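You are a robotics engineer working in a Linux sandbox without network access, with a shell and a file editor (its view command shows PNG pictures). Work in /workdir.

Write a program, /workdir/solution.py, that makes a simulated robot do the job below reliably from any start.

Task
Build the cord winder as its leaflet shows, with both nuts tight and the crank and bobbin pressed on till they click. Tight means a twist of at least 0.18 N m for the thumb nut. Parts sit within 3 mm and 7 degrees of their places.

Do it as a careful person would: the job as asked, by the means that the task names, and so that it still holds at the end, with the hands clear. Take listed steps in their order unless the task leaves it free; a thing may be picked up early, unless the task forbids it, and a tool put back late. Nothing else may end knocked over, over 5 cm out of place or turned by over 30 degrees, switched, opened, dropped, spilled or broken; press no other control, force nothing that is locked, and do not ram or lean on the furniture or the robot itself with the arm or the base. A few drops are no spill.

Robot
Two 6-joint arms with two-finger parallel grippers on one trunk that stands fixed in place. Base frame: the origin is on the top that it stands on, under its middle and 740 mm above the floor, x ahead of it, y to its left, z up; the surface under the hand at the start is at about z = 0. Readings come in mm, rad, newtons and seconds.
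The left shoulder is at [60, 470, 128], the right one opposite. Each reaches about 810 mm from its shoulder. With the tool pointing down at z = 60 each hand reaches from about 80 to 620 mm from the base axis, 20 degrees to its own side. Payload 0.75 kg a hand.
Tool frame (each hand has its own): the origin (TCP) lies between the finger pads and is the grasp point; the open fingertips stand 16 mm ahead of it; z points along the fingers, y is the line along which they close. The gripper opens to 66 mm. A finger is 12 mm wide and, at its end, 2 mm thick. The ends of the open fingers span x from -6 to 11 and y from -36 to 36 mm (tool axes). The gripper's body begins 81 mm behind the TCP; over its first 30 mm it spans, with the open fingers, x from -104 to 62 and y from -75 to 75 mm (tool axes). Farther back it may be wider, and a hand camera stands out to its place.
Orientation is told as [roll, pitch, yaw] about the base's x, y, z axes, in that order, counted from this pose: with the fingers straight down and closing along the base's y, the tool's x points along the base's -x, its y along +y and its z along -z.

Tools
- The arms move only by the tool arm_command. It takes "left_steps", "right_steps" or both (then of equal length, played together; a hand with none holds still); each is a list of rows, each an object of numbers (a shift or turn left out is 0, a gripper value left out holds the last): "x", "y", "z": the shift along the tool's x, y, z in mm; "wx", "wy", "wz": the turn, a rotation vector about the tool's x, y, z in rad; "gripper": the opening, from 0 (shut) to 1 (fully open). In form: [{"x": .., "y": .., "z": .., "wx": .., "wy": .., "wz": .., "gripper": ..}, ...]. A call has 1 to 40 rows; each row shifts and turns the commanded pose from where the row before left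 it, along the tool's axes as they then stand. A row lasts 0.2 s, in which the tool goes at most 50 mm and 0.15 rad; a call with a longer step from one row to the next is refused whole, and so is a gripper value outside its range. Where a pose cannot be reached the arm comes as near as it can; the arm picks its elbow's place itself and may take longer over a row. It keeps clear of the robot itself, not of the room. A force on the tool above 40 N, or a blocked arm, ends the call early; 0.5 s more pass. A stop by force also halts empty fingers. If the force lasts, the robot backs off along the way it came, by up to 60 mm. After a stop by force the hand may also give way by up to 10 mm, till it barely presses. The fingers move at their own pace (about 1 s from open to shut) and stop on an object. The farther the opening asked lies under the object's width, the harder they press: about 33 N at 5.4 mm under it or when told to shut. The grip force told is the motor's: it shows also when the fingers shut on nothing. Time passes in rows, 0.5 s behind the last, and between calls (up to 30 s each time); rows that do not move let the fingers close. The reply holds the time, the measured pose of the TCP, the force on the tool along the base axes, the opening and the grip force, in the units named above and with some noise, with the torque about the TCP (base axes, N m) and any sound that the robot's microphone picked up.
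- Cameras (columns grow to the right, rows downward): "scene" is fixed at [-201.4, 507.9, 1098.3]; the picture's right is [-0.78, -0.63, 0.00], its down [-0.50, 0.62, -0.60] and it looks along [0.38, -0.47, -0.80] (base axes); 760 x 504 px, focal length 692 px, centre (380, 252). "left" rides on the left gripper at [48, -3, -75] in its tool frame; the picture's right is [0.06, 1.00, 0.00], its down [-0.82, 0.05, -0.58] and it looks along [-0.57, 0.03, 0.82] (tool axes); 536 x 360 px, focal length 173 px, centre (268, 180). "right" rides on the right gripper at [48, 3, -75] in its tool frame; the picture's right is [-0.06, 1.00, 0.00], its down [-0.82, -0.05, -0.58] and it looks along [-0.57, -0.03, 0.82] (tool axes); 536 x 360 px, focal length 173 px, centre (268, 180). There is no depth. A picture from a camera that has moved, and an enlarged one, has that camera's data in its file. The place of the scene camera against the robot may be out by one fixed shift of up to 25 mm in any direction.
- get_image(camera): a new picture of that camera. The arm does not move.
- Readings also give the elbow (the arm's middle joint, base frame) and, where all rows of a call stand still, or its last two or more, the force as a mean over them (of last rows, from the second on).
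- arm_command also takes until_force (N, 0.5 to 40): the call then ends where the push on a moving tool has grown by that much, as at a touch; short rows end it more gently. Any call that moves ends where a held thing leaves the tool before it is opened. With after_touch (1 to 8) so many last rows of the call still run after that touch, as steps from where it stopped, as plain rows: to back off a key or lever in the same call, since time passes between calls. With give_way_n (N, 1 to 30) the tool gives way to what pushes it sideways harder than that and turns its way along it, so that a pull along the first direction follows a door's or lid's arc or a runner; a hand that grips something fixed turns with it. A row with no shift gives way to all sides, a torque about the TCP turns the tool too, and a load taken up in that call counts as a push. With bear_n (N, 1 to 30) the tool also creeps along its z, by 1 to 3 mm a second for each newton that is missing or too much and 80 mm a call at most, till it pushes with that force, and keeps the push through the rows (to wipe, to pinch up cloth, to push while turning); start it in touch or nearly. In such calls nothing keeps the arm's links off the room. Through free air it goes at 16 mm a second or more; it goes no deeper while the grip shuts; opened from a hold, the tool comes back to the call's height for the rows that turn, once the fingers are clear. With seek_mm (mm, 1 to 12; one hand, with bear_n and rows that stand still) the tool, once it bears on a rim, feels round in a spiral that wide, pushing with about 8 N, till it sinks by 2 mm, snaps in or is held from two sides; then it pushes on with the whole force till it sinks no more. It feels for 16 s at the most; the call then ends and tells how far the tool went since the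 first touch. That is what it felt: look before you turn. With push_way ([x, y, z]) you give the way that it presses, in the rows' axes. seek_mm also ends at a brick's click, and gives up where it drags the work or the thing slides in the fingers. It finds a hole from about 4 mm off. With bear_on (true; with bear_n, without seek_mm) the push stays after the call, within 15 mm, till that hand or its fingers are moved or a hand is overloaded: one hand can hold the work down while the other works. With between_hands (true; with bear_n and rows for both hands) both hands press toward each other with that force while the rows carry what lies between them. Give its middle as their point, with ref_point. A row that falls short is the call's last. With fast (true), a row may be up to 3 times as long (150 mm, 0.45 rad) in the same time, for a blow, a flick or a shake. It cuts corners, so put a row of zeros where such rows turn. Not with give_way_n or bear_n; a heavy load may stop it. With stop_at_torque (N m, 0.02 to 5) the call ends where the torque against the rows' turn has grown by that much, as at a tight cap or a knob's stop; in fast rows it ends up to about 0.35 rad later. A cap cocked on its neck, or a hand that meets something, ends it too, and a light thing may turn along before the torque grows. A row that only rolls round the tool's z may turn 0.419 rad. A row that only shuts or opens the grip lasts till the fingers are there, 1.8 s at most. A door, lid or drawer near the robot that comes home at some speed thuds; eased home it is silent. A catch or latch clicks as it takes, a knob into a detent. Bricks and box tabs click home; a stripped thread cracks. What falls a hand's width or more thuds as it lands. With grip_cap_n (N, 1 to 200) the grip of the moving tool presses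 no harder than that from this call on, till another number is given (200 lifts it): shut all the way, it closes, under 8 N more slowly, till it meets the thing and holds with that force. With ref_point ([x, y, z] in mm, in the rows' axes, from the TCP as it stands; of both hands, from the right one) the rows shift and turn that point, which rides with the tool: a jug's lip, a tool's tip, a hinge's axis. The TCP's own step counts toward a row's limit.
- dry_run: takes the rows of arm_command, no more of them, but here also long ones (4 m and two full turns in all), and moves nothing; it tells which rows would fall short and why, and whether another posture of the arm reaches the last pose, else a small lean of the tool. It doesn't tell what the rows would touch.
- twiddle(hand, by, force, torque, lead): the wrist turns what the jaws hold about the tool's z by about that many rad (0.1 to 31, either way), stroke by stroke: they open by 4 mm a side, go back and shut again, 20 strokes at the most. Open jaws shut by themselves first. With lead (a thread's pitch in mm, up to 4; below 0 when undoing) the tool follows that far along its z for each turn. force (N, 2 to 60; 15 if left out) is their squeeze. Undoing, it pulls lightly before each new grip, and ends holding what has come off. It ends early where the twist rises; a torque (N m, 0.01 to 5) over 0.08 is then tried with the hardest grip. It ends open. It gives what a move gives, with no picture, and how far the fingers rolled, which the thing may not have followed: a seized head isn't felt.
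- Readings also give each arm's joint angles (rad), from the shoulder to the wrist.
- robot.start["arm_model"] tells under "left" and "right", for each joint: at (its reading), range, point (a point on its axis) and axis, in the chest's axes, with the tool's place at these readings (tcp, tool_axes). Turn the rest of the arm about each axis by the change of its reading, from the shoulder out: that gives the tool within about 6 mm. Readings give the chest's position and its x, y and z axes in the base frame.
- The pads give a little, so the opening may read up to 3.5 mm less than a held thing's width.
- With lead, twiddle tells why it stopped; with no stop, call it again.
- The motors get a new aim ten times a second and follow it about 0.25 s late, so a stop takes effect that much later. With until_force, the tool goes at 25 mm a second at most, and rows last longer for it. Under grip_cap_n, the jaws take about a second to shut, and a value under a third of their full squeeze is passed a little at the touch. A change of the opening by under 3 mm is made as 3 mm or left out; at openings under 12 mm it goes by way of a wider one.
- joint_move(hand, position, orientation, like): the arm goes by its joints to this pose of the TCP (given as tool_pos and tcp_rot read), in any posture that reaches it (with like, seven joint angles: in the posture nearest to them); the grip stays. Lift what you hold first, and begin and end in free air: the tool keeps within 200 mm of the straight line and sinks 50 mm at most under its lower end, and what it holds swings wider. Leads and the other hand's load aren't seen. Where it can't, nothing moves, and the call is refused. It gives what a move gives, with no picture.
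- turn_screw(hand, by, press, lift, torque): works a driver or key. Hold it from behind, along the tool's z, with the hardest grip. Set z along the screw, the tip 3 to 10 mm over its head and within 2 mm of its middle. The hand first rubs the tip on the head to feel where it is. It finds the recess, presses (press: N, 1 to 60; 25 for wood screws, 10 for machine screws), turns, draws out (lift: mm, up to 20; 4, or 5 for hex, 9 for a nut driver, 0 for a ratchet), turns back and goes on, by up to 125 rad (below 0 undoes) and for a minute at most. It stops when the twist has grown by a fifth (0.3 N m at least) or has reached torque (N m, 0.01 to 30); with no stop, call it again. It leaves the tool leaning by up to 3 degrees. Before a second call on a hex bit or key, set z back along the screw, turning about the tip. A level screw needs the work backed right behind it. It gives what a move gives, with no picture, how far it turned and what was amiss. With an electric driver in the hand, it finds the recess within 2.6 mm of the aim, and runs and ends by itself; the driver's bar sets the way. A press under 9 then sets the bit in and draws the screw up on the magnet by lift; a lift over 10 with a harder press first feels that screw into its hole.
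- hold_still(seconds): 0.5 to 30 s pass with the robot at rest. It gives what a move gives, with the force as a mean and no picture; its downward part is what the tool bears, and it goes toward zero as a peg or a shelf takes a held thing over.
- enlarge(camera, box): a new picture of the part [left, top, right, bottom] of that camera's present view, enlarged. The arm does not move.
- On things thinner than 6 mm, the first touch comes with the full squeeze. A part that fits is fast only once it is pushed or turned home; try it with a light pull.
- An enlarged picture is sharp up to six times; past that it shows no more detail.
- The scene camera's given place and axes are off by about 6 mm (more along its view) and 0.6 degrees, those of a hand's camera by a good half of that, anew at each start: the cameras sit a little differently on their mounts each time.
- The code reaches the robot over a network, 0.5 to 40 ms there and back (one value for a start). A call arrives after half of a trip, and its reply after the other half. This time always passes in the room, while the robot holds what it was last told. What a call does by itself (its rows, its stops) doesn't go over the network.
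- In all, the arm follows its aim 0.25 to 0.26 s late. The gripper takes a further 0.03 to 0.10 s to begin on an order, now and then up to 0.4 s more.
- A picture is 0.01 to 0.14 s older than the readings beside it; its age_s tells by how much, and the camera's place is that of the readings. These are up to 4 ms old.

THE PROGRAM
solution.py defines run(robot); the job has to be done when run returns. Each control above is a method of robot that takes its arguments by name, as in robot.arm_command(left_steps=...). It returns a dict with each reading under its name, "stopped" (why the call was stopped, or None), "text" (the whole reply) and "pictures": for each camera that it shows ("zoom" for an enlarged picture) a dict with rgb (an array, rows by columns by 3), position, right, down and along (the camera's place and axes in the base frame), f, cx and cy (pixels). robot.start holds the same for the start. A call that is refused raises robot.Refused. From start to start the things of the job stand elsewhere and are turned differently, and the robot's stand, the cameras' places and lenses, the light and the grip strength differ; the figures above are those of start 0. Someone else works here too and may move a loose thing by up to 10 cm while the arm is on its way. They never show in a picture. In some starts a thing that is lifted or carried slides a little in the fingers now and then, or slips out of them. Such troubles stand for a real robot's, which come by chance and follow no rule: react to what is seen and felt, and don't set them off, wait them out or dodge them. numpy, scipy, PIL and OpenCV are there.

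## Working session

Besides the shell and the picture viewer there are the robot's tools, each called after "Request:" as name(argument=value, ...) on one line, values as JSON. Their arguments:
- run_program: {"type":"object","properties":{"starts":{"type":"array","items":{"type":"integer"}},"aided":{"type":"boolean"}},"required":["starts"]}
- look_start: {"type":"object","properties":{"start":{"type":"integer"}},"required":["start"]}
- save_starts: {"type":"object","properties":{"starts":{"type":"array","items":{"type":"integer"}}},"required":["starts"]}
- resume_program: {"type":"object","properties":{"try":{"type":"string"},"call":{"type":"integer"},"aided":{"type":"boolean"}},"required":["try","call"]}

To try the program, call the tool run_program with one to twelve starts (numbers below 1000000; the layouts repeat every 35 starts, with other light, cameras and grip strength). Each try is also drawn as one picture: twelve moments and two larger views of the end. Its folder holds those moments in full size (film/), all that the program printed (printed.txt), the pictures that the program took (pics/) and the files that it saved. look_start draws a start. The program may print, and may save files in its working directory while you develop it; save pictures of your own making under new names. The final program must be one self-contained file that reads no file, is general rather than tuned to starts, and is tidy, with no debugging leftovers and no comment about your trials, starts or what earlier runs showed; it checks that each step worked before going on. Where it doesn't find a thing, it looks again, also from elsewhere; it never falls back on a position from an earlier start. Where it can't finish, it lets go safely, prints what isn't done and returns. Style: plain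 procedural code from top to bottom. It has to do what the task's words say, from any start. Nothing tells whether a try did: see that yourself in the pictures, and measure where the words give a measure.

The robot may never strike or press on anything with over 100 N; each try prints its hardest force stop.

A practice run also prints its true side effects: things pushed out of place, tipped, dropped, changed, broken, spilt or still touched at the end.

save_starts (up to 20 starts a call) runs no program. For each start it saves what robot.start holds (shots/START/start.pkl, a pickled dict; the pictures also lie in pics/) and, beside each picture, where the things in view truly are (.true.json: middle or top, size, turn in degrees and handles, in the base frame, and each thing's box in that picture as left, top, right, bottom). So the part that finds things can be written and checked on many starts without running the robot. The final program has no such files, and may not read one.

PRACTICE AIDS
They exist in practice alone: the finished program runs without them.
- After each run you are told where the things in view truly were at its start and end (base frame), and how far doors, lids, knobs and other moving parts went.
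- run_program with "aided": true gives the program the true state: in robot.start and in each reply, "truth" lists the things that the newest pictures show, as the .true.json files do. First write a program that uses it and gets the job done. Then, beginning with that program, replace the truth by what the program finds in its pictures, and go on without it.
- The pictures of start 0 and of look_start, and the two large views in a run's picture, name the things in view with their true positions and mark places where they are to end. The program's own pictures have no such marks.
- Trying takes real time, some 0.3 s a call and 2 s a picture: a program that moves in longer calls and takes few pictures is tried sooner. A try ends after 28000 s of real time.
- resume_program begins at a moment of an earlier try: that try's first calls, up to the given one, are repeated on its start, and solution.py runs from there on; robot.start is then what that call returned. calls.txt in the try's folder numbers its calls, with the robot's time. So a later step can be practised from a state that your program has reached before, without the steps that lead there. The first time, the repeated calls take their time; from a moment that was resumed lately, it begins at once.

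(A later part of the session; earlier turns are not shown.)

```bash
cd /workdir && ls && wc -l src/*.py && cat src/10_geometry.py src/20_models.py
```

```text
__pycache__
boardp.pkl
boardp2.pkl
boardposes.pkl
build.sh
cal_11.pkl
cal_14.pkl
cal_15.pkl
cal_6.pkl
calposes.pkl
col.py
dev_geo.py
dev_hooks.py
dev_ref.py
dev_which.py
dv.py
exp.py
explib.py
lib.py
o1.txt
o2.txt
pics
res_4_left.pkl
res_4_right.pkl
res_9_left.pkl
res_9_right.pkl
runs
shots
solution.py
src
start0
t1.py
t10.py
t11.py
t12.py
t13.py
t14.py
t15.py
t16.py
t17.py
t18.py
t19.py
t2.py
t20.py
t21.py
t22.py
t23.py
t3.py
t4.py
t5.py
t6.py
t7.py
t8.py
t9.py
util.py
  100 src/10_geometry.py
  108 src/20_models.py
  201 src/30_arms.py
  279 src/40_pictures.py
  107 src/45_travel.py
  130 src/50_calibration.py
  165 src/55_finding.py
  156 src/60_planning.py
 1246 total
"""Builds the cord winder of the leaflet with two arms and their hand cameras.

Everything is found by fitting outlines of simple solid models to pictures.
Lengths are in mm, angles in rad, and a pose is a 4 x 4 matrix.
"""
import cv2
import numpy as np
from scipy.optimize import least_squares
from scipy.spatial import ConvexHull, cKDTree
from scipy.spatial.transform import Rotation

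inv, norm, PI = np.linalg.inv, np.linalg.norm, np.pi


# ---------------------------------------------------------------- geometry

def turn(vector):
    return cv2.Rodrigues(np.array(vector, float))[0]


def placed(rotation, position):
    result = np.eye(4)
    result[:3, :3], result[:3, 3] = rotation, position
    return result


def pose(x=0.0, y=0.0, z=0.0, rx=0.0, ry=0.0, rz=0.0):
    """A shift and a rotation vector as a pose."""
    return placed(turn([rx, ry, rz]), (x, y, z))


def numbers(frame):
    """The shift and the rotation vector of a pose."""
    return np.r_[frame[:3, 3], Rotation.from_matrix(frame[:3, :3]).as_rotvec()]


def moved(frame, points):
    return np.asarray(points, float) @ frame[:3, :3].T + frame[:3, 3]


def gap(a, b):
    """The shift and turn from pose a to pose b, along the base axes."""
    return numbers(placed(b[:3, :3] @ a[:3, :3].T, b[:3, 3] - a[:3, 3]))


def wrapped(angle, period=2 * PI):
    return (angle + period / 2) % period - period / 2


def heading(frame):
    return np.arctan2(frame[1, 0], frame[0, 0])


def tilt(frame):
    return np.arccos(np.clip(frame[2, 2], -1, 1))


def raised(frame, height):
    return pose(z=height) @ frame


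def solid(points, paint):
    """The convex hull of some points, with its colour."""
    points = np.array(points, float)
    hull = ConvexHull(points)
    middle = points.mean(0)
    return dict(points=points, planes=np.unique(hull.equations.round(4), axis=0), paint=paint,
                middle=middle, size=norm(points - middle, axis=1).max())


def lathe(profile, paint, x=0.0, y=0.0, sides=40):
    """A round solid from (radius, height) pairs."""
    angles = np.arange(sides) * 2 * PI / sides
    return solid([(x + r * np.cos(a), y + r * np.sin(a), z) for r, z in profile for a in angles], paint)


def drum(radius, low, high, paint, bevel=0.0, x=0.0, y=0.0):
    return lathe([(radius - bevel, low), (radius, low + bevel), (radius, high - bevel), (radius - bevel, high)],
                 paint, x, y)


def block(xs, ys, zs, paint, rounding=0.0):
    quarter = np.linspace(0, PI / 2, 4 if rounding else 1)
    corner = np.array([(np.cos(a) * np.cos(b), np.sin(a) * np.cos(b), np.sin(b)) for a in quarter for b in quarter])
    return solid(np.vstack([(xs[i], ys[j], zs[k]) + rounding * (corner - 1) * (2 * np.array([i, j, k]) - 1)
                            for i, j, k in np.ndindex(2, 2, 2)]), paint)


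def corners(solids):
    return np.vstack([piece['points'] for piece in solids])


def clearance(points, obstacles):
    """About how far each point lies outside all the (solids, pose) obstacles."""
    least = np.full(len(points), np.inf)
    for solids, frame in obstacles:
        local = moved(inv(frame), points)
        for piece in solids:
            least = np.minimum(least, (local @ piece['planes'][:, :3].T + piece['planes'][:, 3]).max(1))
    return least


# ---------------------------------------------------------------- models

DOWN = pose(ry=PI)
FINGER_TIP = 16.0


def finger(side):
    wedge = [(x, side * y, z) for xs, ys, z in (((-1.3, 8.7), (0, 1.57), FINGER_TIP), ((-19.2, 18.8), (4.65, 24.2), -35))
             for x in xs for y in ys]
    root = [(x, side * y, z) for x, z in ((-19.5, -35), (19, -35), (26, -41), (29, -50), (27, -57), (20, -81),
                                          (-25, -81), (-27, -55)) for y in (4.7, 26)]
    return [solid(wedge, 'finger'), solid(root, 'finger'), block((-25, 29), sorted((side * 20, side * 62)), (-81, -46), 'finger')]


FINGERS = {side: finger(side) for side in (1, -1)}

BOARD_TOP = 20.0
# Each pin: x, y, radius and the height of its tip, in the frame of the board.
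PINS = dict(stud_a=(-118, 0, 2.95, 63), stud_b=(72, 0, 2.95, 63), large=(-63, 0, 2.93, 43), medium=(-5.4, 0, 2.93, 55),
            small=(31.2, 0, 2.93, 43), spool=(110, 34, 4.03, 66), guide=(110, -38, 2.98, 40))
SLAB = [block((-139.8, 139.8), (-61.86, 61.86), (2.2, BOARD_TOP), 'wood', 2.7)]
BOARD = SLAB + [lathe([(r, BOARD_TOP), (r, tip - 2.7), (r - 0.75, tip)], 'steel', x, y, 20) for x, y, r, tip in PINS.values()]
PALM = [block((-104, 64), (-75, 75), (-150, -81), 'finger'), block((25, 72), (-25, 25), (-110, -62), 'finger'),
        block((-55, 55), (-50, 50), (-240, -150), 'finger')]


def rims(height, *radii):
    """Circles on a part's top that show as edges but hide nothing."""
    return [drum(radius, height - 0.02, height, 'glass') for radius in radii]


def gear(teeth, flank, paint):
    """A toothed wheel with its hub; flank holds (radius, half width) pairs of a tooth, from its root out."""
    tooth = np.array([(r, side * w, z) for r, w in flank for side in (1, -1) for z in (0, 8)])
    return ([solid(moved(pose(rz=2 * PI * k / teeth), tooth), paint) for k in range(teeth)]
            + [drum(flank[0][0] + 1, 0, 8, paint), drum(9, 7, 17, paint, 0.5)])


def shaft(shoulder, tip):
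    return [lathe([(6, 16), (6, shoulder - 0.5), (5.5, shoulder)], 'steel', sides=24),
            lathe([(4, shoulder - 1), (4, tip - 1.7), (3.1, tip)], 'steel', sides=24)]


def eyelet(radius, wire, height):
    return [solid([((radius + wire * np.cos(b)) * np.cos(a), wire * np.sin(b), height + (radius + wire * np.cos(b)) * np.sin(a))
                   for a in np.linspace(k, k + 1, 3) * PI / 6 for b in np.arange(8) * PI / 4], 'steel') for k in range(12)]


# Each kind of part, standing on its own origin with its bore along z:
#   paints: the colours that it is found by;  period: the turn about z after which it looks the same, 0 if round;
#   width, hold, bite: where the fingers close on it, and how far their tips reach past that height;
#   rolls: the turns about x at which it can also lie;  lying: the width, and x and z of the point to take it by then;
#   teeter: a tilt from which it surely drops back on its foot.
KINDS = dict(
    bush=dict(solids=[drum(9.03, 0, 8, 'flank', 0.5), drum(8.52, 7.9, 8, 'white'), drum(3.97, 8, 8.02, 'hole')],
              paints=['white'], period=0, width=18, hold=4.8, bite=3.5, teeter=0.4, rolls=[90], lying=(18, 0, 4)),
    pillar=dict(solids=[drum(8, 0, 26, 'black', 0.45)] + rims(26, 4.03, 7.55),
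                paints=['black'], period=0, width=16, hold=19, bite=7, teeter=0.17, rolls=[90], lying=(16, 0, 17)),
    large=dict(solids=gear(24, [(31.5, 2.87), (34.5, 2.34), (36.5, 1.85), (38.72, 0.78)], 'purple') + shaft(41.2, 53),
               paints=['purple'], period=2 * PI / 24, width=18, hold=13.5, bite=3.8, teeter=0.7, rolls=[128], lying=(12, 0, 28)),
    medium=dict(solids=gear(14, [(16.4, 2.13), (19.9, 2.21), (21.7, 1.79), (23.7, 0.8)], 'yellow') + rims(17, 3.97, 8.5),
                paints=['yellow'], period=2 * PI / 14, width=18, hold=13.5, bite=3.8, teeter=0.8, rolls=[90, 148, 180], lying=(46, 0, 4)),
    small=dict(solids=gear(10, [(10.4, 2.02), (14.06, 2.12), (15.8, 1.62), (17.7, 0.8)], 'teal') + shaft(26, 55),
               paints=['teal'], period=2 * PI / 10, width=18, hold=13.5, bite=3.8, teeter=0.25, rolls=[106], lying=(12, 0, 22)),
    cover=dict(solids=[block((-109, 109), (-20, 20), (0, 6), 'glass')],
               paints=[], period=2 * PI, width=40, hold=3, bite=7, teeter=0, rolls=[], lying=None),
    nut=dict(solids=[drum(12.85, 3.6, 13, 'brass', 0.6), drum(8, 0, 4.5, 'brass')] + rims(13, 4.03),
             paints=['brass'], period=0, width=26, hold=8.5, bite=4.5, teeter=0.3, rolls=[90, 180], lying=(26, 0, 8.5)),
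    bobbin=dict(solids=[drum(19, 0, 3, 'blue', 0.5), drum(19, 27, 30, 'blue', 0.5), drum(9, 1, 29, 'blue')] + rims(30, 4.92, 18.5),
                paints=['blue'], period=0, width=38, hold=28.5, bite=8, teeter=0.35, rolls=[90], lying=(38, 0, 28.5)),
    crank=dict(solids=[drum(11, 0, 13.6, 'red', 0.5), block((5, 47), (-6.85, 6.85), (0, 8.2), 'red', 1.2),
                       lathe([(2.7, 7.3), (8.05, 19.1), (8.5, 30.4), (6.2, 35.8)], 'pale', 38.1)],
               paints=['red', 'pale'], period=2 * PI, width=22, hold=7, bite=5, teeter=0.3, rolls=[90, -90], lying=(16.5, 38.1, 25)),
    guide=dict(solids=[lathe([(8.4, 0), (9, 0.6), (9, 30.1), (4, 36)], 'green'), drum(1, 35, 44, 'steel')] + eyelet(5, 1, 49.1),
               paints=['green'], period=PI, width=18, hold=22, bite=7, teeter=0.12, rolls=[90], lying=(18, 0, 22)),
    spool=dict(solids=[drum(21, 0, 3.9, 'pale', 0.4), drum(21, 46.1, 50, 'pale', 0.4), drum(19, 3.9, 46.1, 'pink')] + rims(50, 5.15),
               paints=['pale', 'pink'], period=0, width=42, hold=48, bite=9, teeter=0.3, rolls=[90], lying=(38, 0, 30)))
COVER_HOLES = (-39.9, 17.7, 54.2)


def build_step(name, kind, pin, height, entry=None, yaw=None):
    """A part's seat in the frame of the board, and the height at which the part meets its pin."""
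    x, y, _, tip = PINS.get(pin, (-23, 0, 0, 0))
    return dict(name=name, kind=kind, seat=pose(x, y, height, rz=yaw or 0), entry=entry or tip, keyed=yaw is not None)


STEPS = [build_step(*row) for row in (
    ('bush for the large gear', 'bush', 'large', 20), ('bush for the medium gear', 'bush', 'medium', 20),
    ('bush for the small gear', 'bush', 'small', 20),
    ('large gear', 'large', 'large', 28), ('medium gear', 'medium', 'medium', 28), ('small gear', 'small', 'small', 28),
    ('first pillar', 'pillar', 'stud_a', 20), ('second pillar', 'pillar', 'stud_b', 20),
    ('cover', 'cover', None, 46, 83, 0),
    ('first thumb nut', 'nut', 'stud_a', 52), ('second thumb nut', 'nut', 'stud_b', 52),
    ('bobbin', 'bobbin', 'small', 54, 83), ('crank', 'crank', 'large', 69.2, 81, 0),
    ('cord guide', 'guide', 'guide', 20, None, PI / 2), ('cord spool', 'spool', 'spool', 20))]


def thing(part, within=np.eye(4)):
    """A part's solids and pose. A part is a dict with its kind and its pose in the base, the tool or the board."""
    return KINDS[part['kind']]['solids'], within @ part['pose']


def middle(part):
    """The middle of a part's box, in the base frame."""
    points = corners(KINDS[part['kind']]['solids'])
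    return moved(part['pose'], (points.min(0) + points.max(0)) / 2)
```

```bash
cd /workdir && cat src/30_arms.py src/40_pictures.py
```

```text
# ---------------------------------------------------------------- arms

JOINTS = [0, 1, 3, 4, 5, 6]
# Half the dead band that friction gives each joint.
SLACK = np.array([0.0055, 0.016, 0.0095, 0.007, 0.008, 0.0065])
SWAY = np.array([0.014, -0.028, 0.017, 0.017, -0.017, 0.015])
FULL_OPENING = 66.0


def camera_pose(picture):
    u, _, v = np.linalg.svd(np.array([picture['right'], picture['down'], picture['along']], float).T)
    return placed(u @ v, picture['position'])


def read_tool(reply, hand):
    return placed(Rotation.from_euler('xyz', reply[hand + '_tcp_rot']).as_matrix() @ DOWN[:3, :3], reply[hand + '_tool_pos'])


def make_arm(robot, hand):
    model = robot.start['arm_model'][hand]
    chest = np.array(robot.start['chest position'])
    axes = np.array(model['axis'])[JOINTS]
    u, _, v = np.linalg.svd(np.array(model['tool_axes']).T)
    mount = inv(read_tool(robot.start, hand)) @ camera_pose(robot.start['pictures'][hand])
    arm = dict(robot=robot, hand=hand, at=np.array(model['at'])[JOINTS], range=np.array(model['range'])[JOINTS],
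               points=np.array(model['point'])[JOINTS] + chest, axes=axes / norm(axes, axis=1)[:, None],
               tool=placed(u @ v, model['tcp'] + chest), errors=np.zeros(11), mount=mount,
               f=robot.start['pictures'][hand]['f'], load=None)
    arm['shoulder'] = arm['points'][1]
    read(arm, robot.start)
    anchor(arm)
    return arm


def chain(arm, q):
    """The tool's pose as the robot reckons it, and the Jacobian there."""
    frame, points, axes = np.eye(4), [], []
    for point, axis, angle in zip(arm['points'], arm['axes'], q - arm['at']):
        points.append(moved(frame, point))
        axes.append(frame[:3, :3] @ axis)
        rotation = turn(axis * angle)
        frame = frame @ placed(rotation, point - rotation @ point)
    frame = frame @ arm['tool']
    return frame, np.c_[np.cross(axes, frame[:3, 3] - points), axes].T


def true_chain(arm, q):
    """Like chain, with the joint offsets, the bending and the lean of the stand that were measured."""
    errors = arm['errors']
    levers = np.sin([q[1], q[1] + q[2], q[1] + q[2] + q[4]])
    bending = errors[6:9] * [0.6 * levers[0] + 0.4 * levers[1], levers[1] + 0.2 * levers[2], levers[2]]
    frame, jacobian = chain(arm, q + errors[:6] + [0, bending[0], bending[1], 0, bending[2], 0])
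    return pose(rx=errors[9], ry=errors[10]) @ frame, jacobian


def tool_pose(arm):
    return true_chain(arm, arm['q'])[0]


def solve(arm, goal, q=None, model=true_chain):
    """Joint angles that put the tool at the goal, or None if there are none nearby."""
    if q is None:
        out = goal[:3, 3] - 200 * goal[:3, 2] - arm['shoulder']
        azimuth = np.arctan2(out[1], out[0])
        spread = np.arccos(min(norm(out) / 606, 0.98))
        upper = np.arctan2(norm(out[:2]), out[2]) - spread
        q = np.array([azimuth, upper, 2 * spread, 0, PI - upper - 2 * spread, 0])
        q[5] = numbers(inv(chain(arm, q)[0]) @ goal)[5]
    for _ in range(15):
        frame, jacobian = model(arm, q)
        step = np.linalg.lstsq(jacobian, gap(frame, goal), rcond=None)[0]
        largest = abs(step).max()
        q = q + step * min(1, 0.5 / (largest + 1e-12))
        if largest < 2e-4:
            return q
    return None


def stretch(arm, goal):
    """How far the wrist is from the shoulder with the tool at the goal."""
    return norm(goal[:3, 3] - 200 * goal[:3, 2] - arm['shoulder'])


def elbow_room(arm, goal):
    """How much farther the elbow may swing out past the arm's base, where a wall may stand."""
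    out = goal[:3, 3] - 200 * goal[:3, 2] - arm['shoulder']
    upper = np.arctan2(norm(out[:2]), out[2]) - np.arccos(min(norm(out) / 606, 1)) - 0.2
    return 105 - 300 * np.sin(upper) * out[1] / norm(out[:2]) * np.sign(arm['shoulder'][1])


def reachable(arm, goal):
    """Joint angles for the goal if it lies comfortably within the arm's reach, else None."""
    if stretch(arm, goal) > 582 or elbow_room(arm, goal) < 15:
        return None
    q = solve(arm, goal)
    if q is None:
        return None
    q[5] = wrapped(q[5])
    inside = (q > arm['range'][:, 0] + 0.03).all() and (q < arm['range'][:, 1] - 0.03).all()
    return q if inside and q[4] > 0.3 and abs(q[3]) < 1.6 else None


def droop(q):
    """How far the joints hang past their aim under the arm's weight."""
    return np.array([0, 0.014 + 0.011 * np.sin(q[1]), 0.008, 0, 0, 0])


def read(arm, reply):
    hand = arm['hand']
    q = np.array(reply[hand + '_joint angles'])[JOINTS]
    finer = solve(arm, read_tool(reply, hand), q, chain)
    arm['q'] = q if finer is None else finer
    arm['opening'] = reply[hand + '_opening']
    arm['force'] = np.array(reply.get(hand + '_mean force', reply[hand + '_contact_force']))
    arm['reply'] = reply


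def anchor(arm):
    """Takes the arm to be at rest in the middle of its dead band, and counts the next moves from there."""
    arm['aim'] = arm['q'] - droop(arm['q'])
    arm['told'] = chain(arm, arm['aim'])[0]


def drive(arm, aims, opening=None, **options):
    """Sends one row for each joint aim."""
    rows = []
    for aim in aims:
        step = numbers(inv(arm['told']) @ chain(arm, aim)[0])
        step = np.r_[step[:3].round(1), step[3:].round(4)]
        arm['told'] = arm['told'] @ pose(*step)
        rows.append(dict(zip(('x', 'y', 'z', 'wx', 'wy', 'wz'), step.tolist())))
    arm['aim'] = aims[-1]
    if opening is not None:
        rows[0]['gripper'] = float(np.clip(opening / FULL_OPENING, 0, 1))
    for first in range(0, len(rows), 40):
        read(arm, arm['robot'].arm_command(**{arm['hand'] + '_steps': rows[first:first + 40]}, **options))
        if arm['reply']['stopped']:
            anchor(arm)
            raise RuntimeError('the %s arm was %s' % (arm['hand'], arm['reply']['stopped']))


def swaying(aim, sway=SWAY):
    """Aims that swing ever less about one aim, which leaves the joints in the middle of their dead bands."""
    return [aim + sway * (1 - i / 10) * (-1) ** (i // 2) for i in range(8)] + [aim]


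def line(arm, start, end, via=None, pace=30.0):
    """Joint angles, a row apart, that take the tool from start to end: straight, or curved toward via."""
    a, b = (true_chain(arm, q)[0] for q in (start, end))
    via = (a[:3, 3] + b[:3, 3]) / 2 if via is None else via
    length = 2 * max(norm(via - a[:3, 3]), norm(via - b[:3, 3]))
    swing = sum(abs(numbers(inv(true_chain(arm, start + (end - start) * s)[0])
                            @ true_chain(arm, start + (end - start) * (s + 0.25))[0])[3:]) for s in np.arange(4) / 4)
    count = int(max(length / pace, norm(swing) / 0.11)) + 2
    speeds = np.minimum(np.minimum(np.arange(count) + 1, count - np.arange(count)), 2)
    path = [start]
    for s in np.cumsum(speeds) / speeds.sum():
        goal = true_chain(arm, start + (end - start) * s)[0]
        goal[:3, 3] = (1 - s) ** 2 * a[:3, 3] + 2 * s * (1 - s) * via + s ** 2 * b[:3, 3]
        path.append(solve(arm, goal, path[-1]))
        if path[-1] is None:
            return None


def follow(arm, path, calm=True, opening=None):
    """Drives along a path, leading each joint by its dead band, and comes to rest at the end."""
    lead = SLACK * np.clip((path[1:] - path[:-1]) / 0.002, -1, 1)
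    aims = [q - droop(q) + extra for q, extra in zip(path[1:], lead)]
    rest = path[-1] - droop(path[-1])
    drive(arm, aims + (swaying(rest) if calm else [aims[-1], rest]), opening)


def slide(arm, goal, calm=False, opening=None, pace=12.0):
    """Moves the tool straight to a pose nearby."""
    end = solve(arm, goal, arm['q'])
    path = None if end is None else line(arm, arm['q'], end, pace=pace)
    if path is None:
        raise RuntimeError('a pose is out of reach')
    follow(arm, path, calm, opening)


def settle(arm, goal, within):
    """Corrects the tool's pose in free air till it reads close to the goal."""
    end = solve(arm, goal, arm['q'])
    for _ in range(5):
        error = gap(tool_pose(arm), goal)
        if norm(error[:3]) < within and norm(error[3:]) < 0.02:
            break
        drive(arm, swaying(arm['aim'] + (end - arm['q']) * (1.0 if norm(error[:3]) > 2 else 0.7)))


def set_fingers(arm, opening):
    drive(arm, [arm['aim']], opening)


def relax(arm):
    """Takes the strain off an arm that leans on something."""
    drive(arm, [arm['q'] - droop(arm['q'])] * 2)


# ---------------------------------------------------------------- pictures

WIDTH, HEIGHT = 536, 360
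WIDE = [(0, 0, 268, 180), (268, 0, 536, 180), (134, 0, 402, 180), (134, 120, 402, 300)]
CELL = 3.0
GRID = np.dstack(np.meshgrid(np.arange(0, 720, CELL), np.arange(-660, 450, CELL)))


def snap(arm, boxes):
    """Enlarged pictures of these parts of the hand camera's view, taken at rest."""
    read(arm, arm['robot'].hold_still(seconds=0.5))
    tiles = []
    for box in boxes:
        picture = arm['robot'].enlarge(camera=arm['hand'], box=[float(edge) for edge in box])['pictures']['zoom']
        tiles.append(posed(dict(rgb=picture['rgb'], f=picture['f'], centre=np.array([picture['cx'], picture['cy']]),
                                q=arm['q'], opening=arm['opening'], hand=arm['hand']), arm))
    return tiles


def posed(tile, arm):
    tile['tool'] = true_chain(arm, tile['q'])[0]
    tile['camera'] = tile['tool'] @ arm['mount']
    tile['fingers'] = fingers_at(tile['tool'], tile['opening'])
    return tile


def fingers_at(tool, opening):
    return [(FINGERS[side], tool @ pose(y=side * opening / 2)) for side in (1, -1)]


def pixels(tile, points):
    """Where points of the base frame lie in a picture."""
    local = moved(inv(tile['camera']), points)
    return local[..., :2] / np.maximum(local[..., 2:], 1.0) * tile['f'] + tile['centre']


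def on_level(tile, spots, height):
    """Where the rays through some pixels meet a level plane."""
    spots = np.atleast_2d(spots)
    rays = np.c_[(spots - tile['centre']) / tile['f'], np.ones(len(spots))] @ tile['camera'][:3, :3].T
    eye = tile['camera'][:3, 3]
    return eye + rays * ((height - eye[2]) / np.minimum(rays[:, 2], -0.02))[:, None]


def box_around(arm, points, margin):
    """The part of the camera's view that shows these points of the base frame as large as it can."""
    view = dict(camera=tool_pose(arm) @ arm['mount'], f=arm['f'], centre=np.array([WIDTH, HEIGHT]) / 2)
    spots = np.clip(pixels(view, points), 0, [WIDTH, HEIGHT])
    low, high = spots.min(0) - margin, spots.max(0) + margin
    size = np.array([WIDTH, HEIGHT]) * np.clip(((high - low) / [WIDTH, HEIGHT]).max(), 1 / 6, 0.75)
    corner = np.clip((low + high - size) / 2, 0, [WIDTH, HEIGHT] - size)
    return (*corner, *(corner + size))


def sample(image, spots, border=cv2.BORDER_CONSTANT):
    return cv2.remap(image, (spots - 0.5).astype(np.float32), None, cv2.INTER_LINEAR, borderMode=border)


def stencil(tile, things, paints=None):
    """The pixels that some (solids, pose) things cover; with paints, those where one of these colours is in front."""
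    mask = np.zeros(tile['rgb'].shape[:2], np.uint8)
    eye = tile['camera'][:3, 3]
    pieces = [(norm(moved(frame, piece['middle']) - eye), piece, frame) for solids, frame in things for piece in solids]
    for _, piece, frame in sorted(pieces, key=lambda entry: -entry[0]):
        spots = np.clip(pixels(tile, moved(frame, piece['points'])) - 0.5, -20000, 20000)
        wanted = paints is None or piece['paint'] in paints
        if wanted or piece['paint'] != 'glass':
            cv2.fillConvexPoly(mask, cv2.convexHull((spots * 16).astype(np.int32)), int(wanted), shift=4)
    return mask


def grown(mask, by):
    return cv2.dilate(mask, cv2.getStructuringElement(cv2.MORPH_ELLIPSE, (2 * by + 1, 2 * by + 1)))


# Hue and its tolerance in degrees, and the least and most saturation, all against the grey of the table.
PAINTS = dict(wood=(-43, 19, 0.2, 0.9), pale=(-55, 16, 0.25, 0.95), brass=(-74, 19, 0.3, 1.7), yellow=(-83, 11, 0.7, 9),
              red=(-5, 17, 0.5, 9), pink=(23, 15, 0.35, 9), purple=(59, 16, 0.35, 9), blue=(129, 18, 0.35, 9),
              teal=(180, 18, 0.3, 9), green=(-138, 18, 0.3, 9))


def tinted(tile):
    """Adds each pixel's colour and brightness against the table, and whether the fingers hide it."""
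    if 'light' not in tile:
        logs = np.log(cv2.GaussianBlur(tile['rgb'].astype(np.float32), (0, 0), 0.8) + 4)
        colour, light = logs[..., [0, 2]] - logs[..., [1]], logs.mean(2)
        hidden = grown(stencil(tile, tile['fingers']), int(tile['f'] / 45)) > 0
        grey = np.array([0, -0.04])
        for limit in (0.2, 0.1, 0.06):
            plain = ((norm(colour[::4, ::4] - grey, axis=2) < limit) & (light[::4, ::4] > 4.1) & ~hidden[::4, ::4])
            if plain.mean() > 0.02:
                grey = np.median(colour[::4, ::4][plain], axis=0)
        colour = (colour - grey).astype(np.float32)
        level = np.median(light[::4, ::4][plain]) if plain.any() else 5.0
        table = (np.where(plain, light[::4, ::4], level) * 40).astype(np.uint8)
        table = cv2.resize(cv2.medianBlur(table, 2 * int(tile['f'] / 28) + 1), (WIDTH, HEIGHT)) / np.float32(40)
        tile.update(colour=colour, strength=norm(colour, axis=2), light=light - table, glare=light - level, hidden=hidden,
                    hue=np.degrees(np.arctan2(colour[..., 1], colour[..., 0])))
    return tile


def painted(tile, paint):
    """The pixels that have a part's colour."""
    tinted(tile)
    if paint == 'white':
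        mask = (tile['light'] > 0.2) & (tile['strength'] < 0.22)
    elif paint == 'black':
        mask = (tile['light'] < -0.75) & (tile['strength'] < 0.25)
    else:
        hue, tolerance, least, most = PAINTS[paint]
        mask = (abs(wrapped(tile['hue'] - hue, 360)) < tolerance) & (tile['strength'] > least) & (tile['strength'] < most)
    return (mask & ~tile['hidden']).astype(np.uint8)


def contour(piece, eye, spacing):
    """Points along a convex solid's outline as seen from the eye, and the outward normals there."""
    planes = piece['planes']
    ahead = -planes[np.argmax(planes[:, :3] @ eye + planes[:, 3]), :3]
    across = np.cross(ahead, np.eye(3)[np.argmin(abs(ahead))])
    rays = piece['points'] - eye
    spots = np.c_[rays @ across, rays @ np.cross(ahead, across)] / (rays @ ahead)[:, None]
    ring = cv2.convexHull((1000 * (spots - spots.mean(0))).astype(np.float32), returnPoints=False).ravel()
    sides = piece['points'][np.roll(ring, -1)] - piece['points'][ring]
    normals = np.cross(rays[ring], sides)
    lengths = norm(normals, axis=1) / norm(rays[ring], axis=1) + 1e-9
    ends = np.r_[0, np.cumsum(lengths)]
    stations = np.arange(spacing / 2, ends[-1], spacing)
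    side = np.searchsorted(ends, stations) - 1
    points = piece['points'][ring[side]] + ((stations - ends[side]) / lengths[side])[:, None] * sides[side]
    normals = normals[side] / (norm(normals[side], axis=1)[:, None] + 1e-12)
    return points, normals * np.sign(((points - piece['middle']) * normals).sum(1))[:, None]


def crossing(piece, eye, rays, margin):
    """How far along each ray it enters and leaves a solid that is grown by the margin."""
    rate = rays @ piece['planes'][:, :3].T
    along = (margin - piece['planes'][:, :3] @ eye - piece['planes'][:, 3]) / np.where(abs(rate) < 1e-9, 1e-9, rate)
    return np.where(rate < 0, along, -np.inf).max(1), np.where(rate >= 0, along, np.inf).min(1)


def outline(solids, frame, camera, screens, spacing):
    """The visible outline of a model: points, normals and the index of the solid, in the model's own frame."""
    contours = [contour(piece, moved(inv(frame), camera[:3, 3]), spacing) for piece in solids]
    points, normals = (np.vstack(column) for column in zip(*contours))
    owner = np.concatenate([np.full(len(ring), index) for index, (ring, _) in enumerate(contours)])
    paints = np.array([piece['paint'] for piece in solids])[owner]
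    seen = np.ones(len(points), bool)
    for number, (pieces, where) in enumerate([(solids, frame)] + screens):
        margin = 1.2 if number else 0.15
        eye = moved(inv(where), camera[:3, 3])
        rays = moved(inv(where) @ frame, points) - eye
        directions = rays / norm(rays, axis=1)[:, None]
        for index, piece in enumerate(pieces):
            offset = piece['middle'] - eye
            near = seen & (offset @ offset - (directions @ offset) ** 2 < (piece['size'] + 2 * margin) ** 2)
            if number == 0:
                near &= owner != index
            if near.any() and piece['paint'] != 'glass':
                enter, leave = crossing(piece, eye, rays[near], margin)
                seen[near] = ~((enter < leave) & (leave > 0) & ((enter < 0.996) | (paints[near] == piece['paint'])))
    return points[seen], normals[seen], owner[seen]


def edges(tile, spots, normals, shrink):
    """Offsets and strengths of the edges that cross short lines through the spots, in pixels of a shrunk picture."""
    if ('soft', shrink) not in tile:
        tile['soft', shrink] = cv2.GaussianBlur(np.sqrt(tile['rgb'].astype(np.float32) + 8), (0, 0), 0.7 * shrink)
    offsets = np.arange(-10.0, 11.0)
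    lines = spots[:, None] + normals[:, None] * offsets[:, None] * shrink
    aside = (normals @ [[0, 1], [-1, 0]])[:, None] * 1.5 * shrink
    values = sum(sample(tile['soft', shrink], lines + k * aside, cv2.BORDER_REPLICATE) for k in (-1, 0, 1)) / 3
    change = (values[:, 2:] - values[:, :-2]) / 2
    grey = change.mean(2, keepdims=True)
    slope = np.sqrt(grey[..., 0] ** 2 + 4 * ((change - grey) ** 2).sum(2))
    before, here, after = slope[:, :-2], slope[:, 1:-1], slope[:, 2:]
    peak = (here > before) & (here >= after) & (here > 0.05)
    where = offsets[2:-2] + peak * 0.5 * (before - after) / np.minimum(before - 2 * here + after, -1e-6)
    return where, peak * here ** 2 / (here ** 2 + 0.15 ** 2) * np.sqrt(here / (slope.max(1, keepdims=True) + 1e-6))


def matches(points, normals, frame, tile, reach):
    """For the outline points that a picture shows: the lines along which they were sought, and the edges found."""
    view = inv(tile['camera']) @ frame
    local = moved(view, points)
    spots = local[:, :2] / np.maximum(local[:, 2:], 1.0) * tile['f'] + tile['centre']
    shown = np.flatnonzero((local[:, 2] > 10) & (spots > 3).all(1) & (spots < [WIDTH - 3, HEIGHT - 3]).all(1))
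    if len(shown) == 0:
        return None
    across = (normals[shown] @ view[:3, :3].T)[:, :2]
    across /= norm(across, axis=1)[:, None]
    span = reach * tile['f'] / np.median(local[shown, 2])
    shrink = int(np.ceil(span / 9))
    where, strength = edges(tile, spots[shown], across, shrink)
    return dict(tile=tile, shown=shown, across=across, f=tile['f'] / shrink, span=span / shrink, where=where,
                strength=strength, start=((spots[shown] - tile['centre']) * across).sum(1) / shrink)


def pull(match, points, frame, sharpness):
    """How the edges pull on the outline: Jacobian, residual and weight of each point, and the scale of the residual."""
    view = inv(match['tile']['camera']) @ frame
    local = moved(view, points)
    slant = (local[:, :2] * match['across']).sum(1) / local[:, 2]
    offset = slant * match['f'] - match['start']
    width = max(match['span'] / sharpness, 0.8)
    votes = match['strength'] * np.exp(-0.5 * ((match['where'] - offset[:, None]) / width) ** 2)
    total = votes.sum(1)
    gradient = np.c_[match['across'], -slant] * (match['f'] / local[:, 2:]) @ view[:3, :3]
    residual = (votes * match['where']).sum(1) / (total + 1e-9) - offset
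    return np.c_[gradient, np.cross(points, gradient)], residual, total / (total + 0.15), 3 * width


def fit(solids, guess, tiles, screens, spread, reaches, spacing=1.0, about=None):
    """Moves a model till its outline lies on the edges in some pictures that were taken from one place.

    spread tells how far the guess may be off along and about the axes of the pose about (else the model's
    own), and reaches how far edges are sought in each round. Returns the pose, how well an edge bears
    out each point of the outline, and the solid that each point belongs to.
    """
    link = np.eye(4) if about is None else inv(about) @ guess
    link = np.block([[link[:3, :3], np.cross(link[:3, 3], link[:3, :3], axisb=0).T], [np.zeros((3, 3)), link[:3, :3]]])
    frame, stiffness = guess, (link.T / np.array(spread, float) ** 2) @ link
    for reach in reaches:
        points, normals, owner = outline(solids, frame, tiles[0]['camera'], screens + tiles[0]['fingers'], spacing)
        found = [match for match in (matches(points, normals, frame, tile, reach) for tile in tiles) if match]
        if not found:
            return guess, np.zeros(0), np.zeros(0, int)
        for sharpness in (2, 2.5, 3.2, 4, 5):
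            system, push, weights = stiffness, -stiffness @ numbers(inv(guess) @ frame), []
            for match in found:
                jacobian, residual, weight, scale = pull(match, points[match['shown']], frame, sharpness)
                system = system + (jacobian.T * weight) @ jacobian / scale ** 2
                push = push + jacobian.T @ (weight * residual) / scale ** 2
                weights.append(weight)
            frame = frame @ pose(*np.linalg.solve(system, push))
    return frame, np.concatenate(weights), owner[np.concatenate([match['shown'] for match in found])]


def top_view(tiles, evidence, height):
    """The mean evidence of some pictures on a level grid, and how many of them see each cell."""
    points = np.dstack([GRID, np.full(GRID.shape[:2], height)])
    total, count = np.zeros((2,) + GRID.shape[:2], np.float32)
    for tile in tiles:
        spots = pixels(tile, points)
        seen = sample(np.float32(~tinted(tile)['hidden']), spots) * (moved(inv(tile['camera']), points)[..., 2] > 30)
        seen *= np.minimum(1, 300 / norm(points - tile['camera'][:3, 3], axis=2)) ** 4
        total += seen * sample(np.float32(evidence(tile)), spots)
        count += seen
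    return total / (count + 0.02), count


def rectangle(image, length, width, rim, turns):
    """The pose and contrast of the rectangle in a top view that stands out most from its rim."""
    best, middle = (-np.inf, None), np.array(image.shape[::-1]) // 2
    side = int(norm(image.shape))
    inner, outer = (tuple(2 * round((size + extra) / CELL / 2) + 1 for size in (length, width)) for extra in (0, 2 * rim))
    for angle in turns:
        back = np.c_[turn([0, 0, angle])[:2, :2], middle - turn([0, 0, angle])[:2, :2] @ [side // 2, side // 2]]
        turned = cv2.warpAffine(image, back, (side, side), flags=cv2.INTER_LINEAR | cv2.WARP_INVERSE_MAP)
        inside, around = (cv2.boxFilter(turned, -1, size, normalize=False) for size in (inner, outer))
        contrast = inside / np.prod(inner) - (around - inside) / (np.prod(outer) - np.prod(inner))
        _, score, _, spot = cv2.minMaxLoc(contrast)
        if score > best[0]:
            best = score, pose(*(GRID[0, 0] + back @ [*spot, 1] * CELL), rz=angle)
    return best[1], best[0]


def clutter(tile):
    """The pixels that show anything but bare table."""
    light = tinted(tile)['light']
    steps = cv2.morphologyEx(light, cv2.MORPH_GRADIENT, np.ones((3, 3), np.uint8)) > 0.16
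    return (tile['strength'] > 0.17) | (light < -0.75) | (light > 0.2) | steps


def glassy(tile):
    """How much each pixel has of the cover's faint blue tint."""
    colour = tinted(tile)['colour']
    return np.clip((colour @ [-0.93, 0.37] - 0.02) / 0.1, 0, 1) * (tile['strength'] < 0.35)
```

```bash
cd /workdir && cat src/45_travel.py src/50_calibration.py
```

```text
# ---------------------------------------------------------------- getting about

BODY = np.array([(x, y, z) for x in (-104, -20, 62) for y in (-75, 0, 75) for z in (-81, -130)], float)
SWING = 135.0
POLE_RADIUS, BASE_RADIUS = 45.0, 75.0


def chart_room(job, tall):
    """Stores how far each cell of the grid lies from anything tall; below zero, it lies inside."""
    tall = tall | (norm(GRID, axis=2) < POLE_RADIUS)
    for arm in job['arms'].values():
        tall = tall | (norm(GRID - arm['shoulder'][:2], axis=2) < BASE_RADIUS)
    outside, inside = (cv2.distanceTransform(np.uint8(mask), cv2.DIST_L2, 5) for mask in (~tall, tall))
    job['room'] = (outside - inside) * CELL


def charted(chart, points):
    """The values of a top view under some points."""
    return sample(chart, (np.atleast_2d(points)[None, :, :2] - GRID[0, 0]) / CELL + 0.5, cv2.BORDER_REPLICATE)[0]


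def headroom(job, arm, tool):
    """How far the gripper's body and the arm stay from tall things, the table and the work."""
    body = moved(tool, BODY)
    forearm = np.linspace(arm['shoulder'], moved(tool, (0, 0, -200)), 20)
    over_board = (abs(moved(inv(job['board']), body)[:, :2]) < (160, 80)).all(1) if 'board' in job else False
    return min(charted(job['room'], body).min(), norm(forearm[:, :2], axis=1).min() - POLE_RADIUS - 30,
               (body[:, 2] - np.where(over_board, job['top'], 10)).min(), elbow_room(arm, tool))


def lifted(arm, frame, height):
    """The pose raised to a height, and leaned as little as the arm's reach allows; or None."""
    position = np.r_[frame[:2, 3], max(height, frame[2, 3])]
    axis = np.cross(position - arm['shoulder'], (0, 0, 1))
    for lean in sorted(np.arange(-0.9, 0.9, 0.06), key=abs):
        leaned = placed(turn(axis / norm(axis) * lean) @ frame[:3, :3], position)
        if reachable(arm, leaned) is not None:
            return leaned
    return None


def in_the_open(job, arm, frame):
    """The pose shifted to the nearest spot where the hand can roll freely."""
    near = abs(norm(GRID - arm['shoulder'][:2], axis=2) - 380) < 150
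    spots = GRID[near & (job['room'] >= min(SWING, job['room'][near].max()))]
    return placed(frame[:3, :3], np.r_[spots[np.argmin(norm(spots - frame[:2, 3], axis=1))], frame[2, 3]])


def route(arm, stops, bend):
    """One path from where the arm is through some poses, or None; its longest leg is bent along the base's x."""
    ends = [None if stop is None else reachable(arm, stop) for stop in stops]
    if any(q is None for q in ends):
        return None
    spots = np.array([frame[:3, 3] for frame in [tool_pose(arm)] + stops])
    longest = np.argmax(norm(np.diff(spots[:, :2], axis=0), axis=1))
    path = [arm['q']]
    for leg, end in enumerate(ends):
        if abs(end - path[-1]).max() > 0.01 or len(path) == 1 and leg == len(ends) - 1:
            piece = line(arm, path[-1], end, spots[leg:leg + 2].mean(0) + (bend * (leg == longest), 0, 0))
            if piece is None:
                return None
            path += list(piece[1:])
    path[-1] = ends[-1]


def hang(arm, tool):
    """How far the fingers and what they hold reach below the tool's origin."""
    things = fingers_at(tool, FULL_OPENING) + ([thing(arm['load'], tool)] if arm['load'] else [])
    return tool[2, 3] - min(moved(frame, corners(solids))[:, 2].min() for solids, frame in things)


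def travel(job, arm, goal, opening=None):
    """Takes the tool up, across at a height that clears the work, and down to the goal, round whatever is tall."""
    if goal is None:
        raise RuntimeError('a pose is out of reach')
    ends = tool_pose(arm), goal
    height = job['top'] + max(hang(arm, frame) for frame in ends) + 22
    up, down = (lifted(arm, frame, height) for frame in ends)
    hubs = [lifted(arm, in_the_open(job, arm, frame), height) for frame in ends]
    wanted = min(15, *(headroom(job, arm, frame) - 3 for frame in ends))
    best, path = -np.inf, None
    for stops, bend in ([], 0), ([], 120), (hubs, 0), (hubs, 120), (hubs, -120), (hubs, 240):
        candidate = route(arm, [up, *stops, down, goal], bend)
        room = -np.inf if candidate is None else min(headroom(job, arm, true_chain(arm, q)[0]) for q in candidate)
        if room > best:
            best, path = room, candidate
        if best >= wanted:
            break
    if path is None:
        raise RuntimeError('the %s arm has no way to a pose' % arm['hand'])
    follow(arm, path, True, opening)


def park(job, arm):
    """Takes an arm out of the way, to its own side."""
    goal = pose(280, 0.85 * arm['shoulder'][1], 200, rz=-0.3 * np.sign(arm['shoulder'][1])) @ DOWN
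    if norm(gap(tool_pose(arm), goal)[:3]) > 30:
        travel(job, arm, goal)


def take_turn(job, hand):
    """Parks the other arm and returns this one."""
    park(job, job['arms']['left' if hand == 'right' else 'right'])
    return job['arms'][hand]


# ---------------------------------------------------------------- the board, and the arms' own errors

FINGER_VIEWS = [(178, 150, 268, 210), (268, 150, 358, 210), (178, 150, 357, 270)]
SURVEY = dict(right=(-500, -380, -260, -140, -40), left=(330, 210, 90))


def fit_mount(arm, tiles):
    """The camera's place on the hand from the outline of the open fingers, and how well edges bear it out."""
    wedges = [solid(FINGERS[side][0]['points'] + [0, side * tiles[0]['opening'] / 2, 0], 'finger') for side in (1, -1)]
    views = [dict(tile, camera=arm['mount'], fingers=[]) for tile in tiles]
    results = []
    for shift in np.vstack([np.zeros(3), 4 * np.eye(3), -4 * np.eye(3)]):
        frame, support, _ = fit(wedges, pose(*shift), views, [], [6, 6, 6, 0.005, 0.005, 0.005], (8, 5, 3, 1.5, 0.8), 2.0)
        results.append((support.mean(), inv(frame) @ arm['mount']))
    return max(results, key=lambda result: result[0])


def spot_board(tiles):
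    """The rough pose of the board, by its colour and size; which end is which stays open."""
    wood, _ = top_view(tiles, lambda tile: painted(tile, 'wood'), BOARD_TOP - 4)
    frame, contrast = rectangle(wood, 280, 124, 30, np.radians(np.arange(0, 180, 3)))
    return frame if contrast > 0.3 else None


def fit_board(tiles, guess, screens, reaches, spread=(20, 20, 20, 0.08, 0.08, 0.1)):
    """The board's pose, and how well the edges bear out its slab and its pins."""
    frame = guess
    if len(reaches) > 3:
        frame = fit(SLAB, guess, tiles, screens, spread, reaches[:-3], 3.0)[0]
    frame, support, owner = fit(BOARD, frame, tiles, screens, spread, reaches[-3:], 1.5)
    slab, pins = support[owner == 0], support[owner > 0]
    return frame, slab.sum() / (len(slab) + 10), pins.sum() / (len(pins) + 10)


def fit_errors(arms, sightings, board):
    """Adjusts the errors of both arms, their cameras' places and the board's pose to sightings of the board."""
    each = np.r_[0.015, 0.015, 0.015, 0.04, 0.04, 0.04, 0.01, 0.01, 0.005, 0.008, 0.008, [0.4] * 3, [0.003] * 3]
    scale = np.r_[each, each, 30, 30, 0.1]

    def apply(scaled):
        values = scaled * scale
        for arm, own in zip(arms.values(), values[:-3].reshape(2, -1)):
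            arm['errors'], arm['mount'] = own[:11], pose(*own[11:]) @ arm['finger_mount']
        return board @ pose(values[-3], values[-2], rz=values[-1])

    def misfit(scaled):
        frame = apply(scaled)
        return np.array([numbers(inv(frame) @ true_chain(arms[hand], q)[0] @ arms[hand]['mount'] @ seen)
                         for hand, q, seen in sightings]) / [0.4, 0.4, 0.5, 0.004, 0.003, 0.002]

    def tempered(scaled):
        residual = misfit(scaled)
        return np.r_[(residual / (1 + (residual ** 2).mean(1, keepdims=True) / 4) ** 0.35).ravel(), scaled]

    result = least_squares(tempered, np.zeros(len(scale)), max_nfev=15).x
    return apply(result), np.sqrt((misfit(result) ** 2).mean(1))


def survey(job):
    """Wide pictures of the whole table from both hands, a list for each place that they were taken from."""
    views = []
    for hand, stations in SURVEY.items():
        arm = take_turn(job, hand)
        for y in stations:
            travel(job, arm, pose(310, y, 200, rz=-np.sign(arm['shoulder'][1]) * PI / 2) @ DOWN, FULL_OPENING)
            views.append(snap(arm, WIDE))
            if 'finger_mount' not in arm or arm['mount_support'] < 0.8:
                support, mount = fit_mount(arm, snap(arm, FINGER_VIEWS))
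                if support > arm.get('mount_support', 0):
                    arm.update(mount_support=support, finger_mount=mount, mount=mount)
    return views


def refresh(job, views):
    """All pictures of some views, placed by the newest calibration."""
    return [posed(tile, job['arms'][tile['hand']]) for view in views for tile in view]


def board_view(job, arm, roll, bearing, height):
    """A pose that shows the board from above and aside, with the hand rolled by this much; or None."""
    middle = job['board'][:3, 3]
    inward = (arm['shoulder'] - middle) * (1, 1, 0) / norm((arm['shoulder'] - middle)[:2])
    for back in range(0, 320, 20):
        eye = middle + inward * back + 60 * np.array([np.cos(bearing), np.sin(bearing), 0]) + (0, 0, height)
        lean = 0.55 * np.cross((0, 0, -1), (middle - eye) / norm(middle - eye))
        rotation = turn(lean) @ turn((0, 0, np.arctan2(-inward[1], -inward[0]) + roll)) @ DOWN[:3, :3]
        goal = placed(rotation, eye - rotation @ arm['mount'][:3, 3])
        if stretch(arm, goal) < 565 and reachable(arm, goal) is not None and headroom(job, arm, goal) > 15:
            return goal
    return None


def sight_board(job, tiles):
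    """Fits the board to one view, both ways round. Returns the two fits, or None."""
    guesses = [job['board']]
    spotted = spot_board(tiles)
    if spotted is not None:
        guesses.append(spotted @ pose(rz=PI * (spotted[:3, 0] @ job['board'][:3, 0] < 0)))
    fits = []
    for guess in guesses:
        one = fit_board(tiles, guess, [], (20, 12, 7, 4, 2, 1))
        fits.append((one, fit_board(tiles, one[0] @ pose(rz=PI), [], (2, 1))))
    best = max(fits, key=lambda both: max(slab + pins for _, slab, pins in both))
    return best if max(slab for _, slab, _ in best) > 0.55 else None


def calibrate(job):
    """Learns each arm's errors, and the board's pose, from views of the board with the hand rolled all round."""
    sighted = []
    for hand in ('left', 'right'):
        arm, count = take_turn(job, hand), 0
        for number, roll in enumerate((-2.6, -1.5, -0.5, 0.5, 1.5, 2.6, 2.0, 1.0, 0.0, -1.0, -2.0)):
            goal = board_view(job, arm, roll, 2.4 * number, 215 + 50 * (number % 2))
            if goal is None or count == 6:
                continue
            travel(job, arm, goal)
            tiles = snap(arm, WIDE)
            both = sight_board(job, tiles)
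            if both:
                sighted.append([(pins, (hand, arm['q'], inv(tiles[0]['camera']) @ frame)) for frame, _, pins in both])
                way = int(np.argmax([sum(both[side][0] for both in sighted) for side in (0, 1)]))
                sightings = [both[way][1] for both in sighted if both[way][0] > 0.5] or [sighted[-1][way][1]]
                board, misfit = fit_errors(job['arms'], sightings, job['board'] @ pose(rz=PI * way))
                job['board'] = board @ pose(rz=PI * way)
                count = sum(seen[0] == hand and error < 2 for seen, error in zip(sightings, misfit))
        if count < 3:
            raise RuntimeError('the %s hand does not make out the base' % hand)
    job['board'] = fit_errors(job['arms'], [seen for seen, error in zip(sightings, misfit) if error < 2], board)[0]
```

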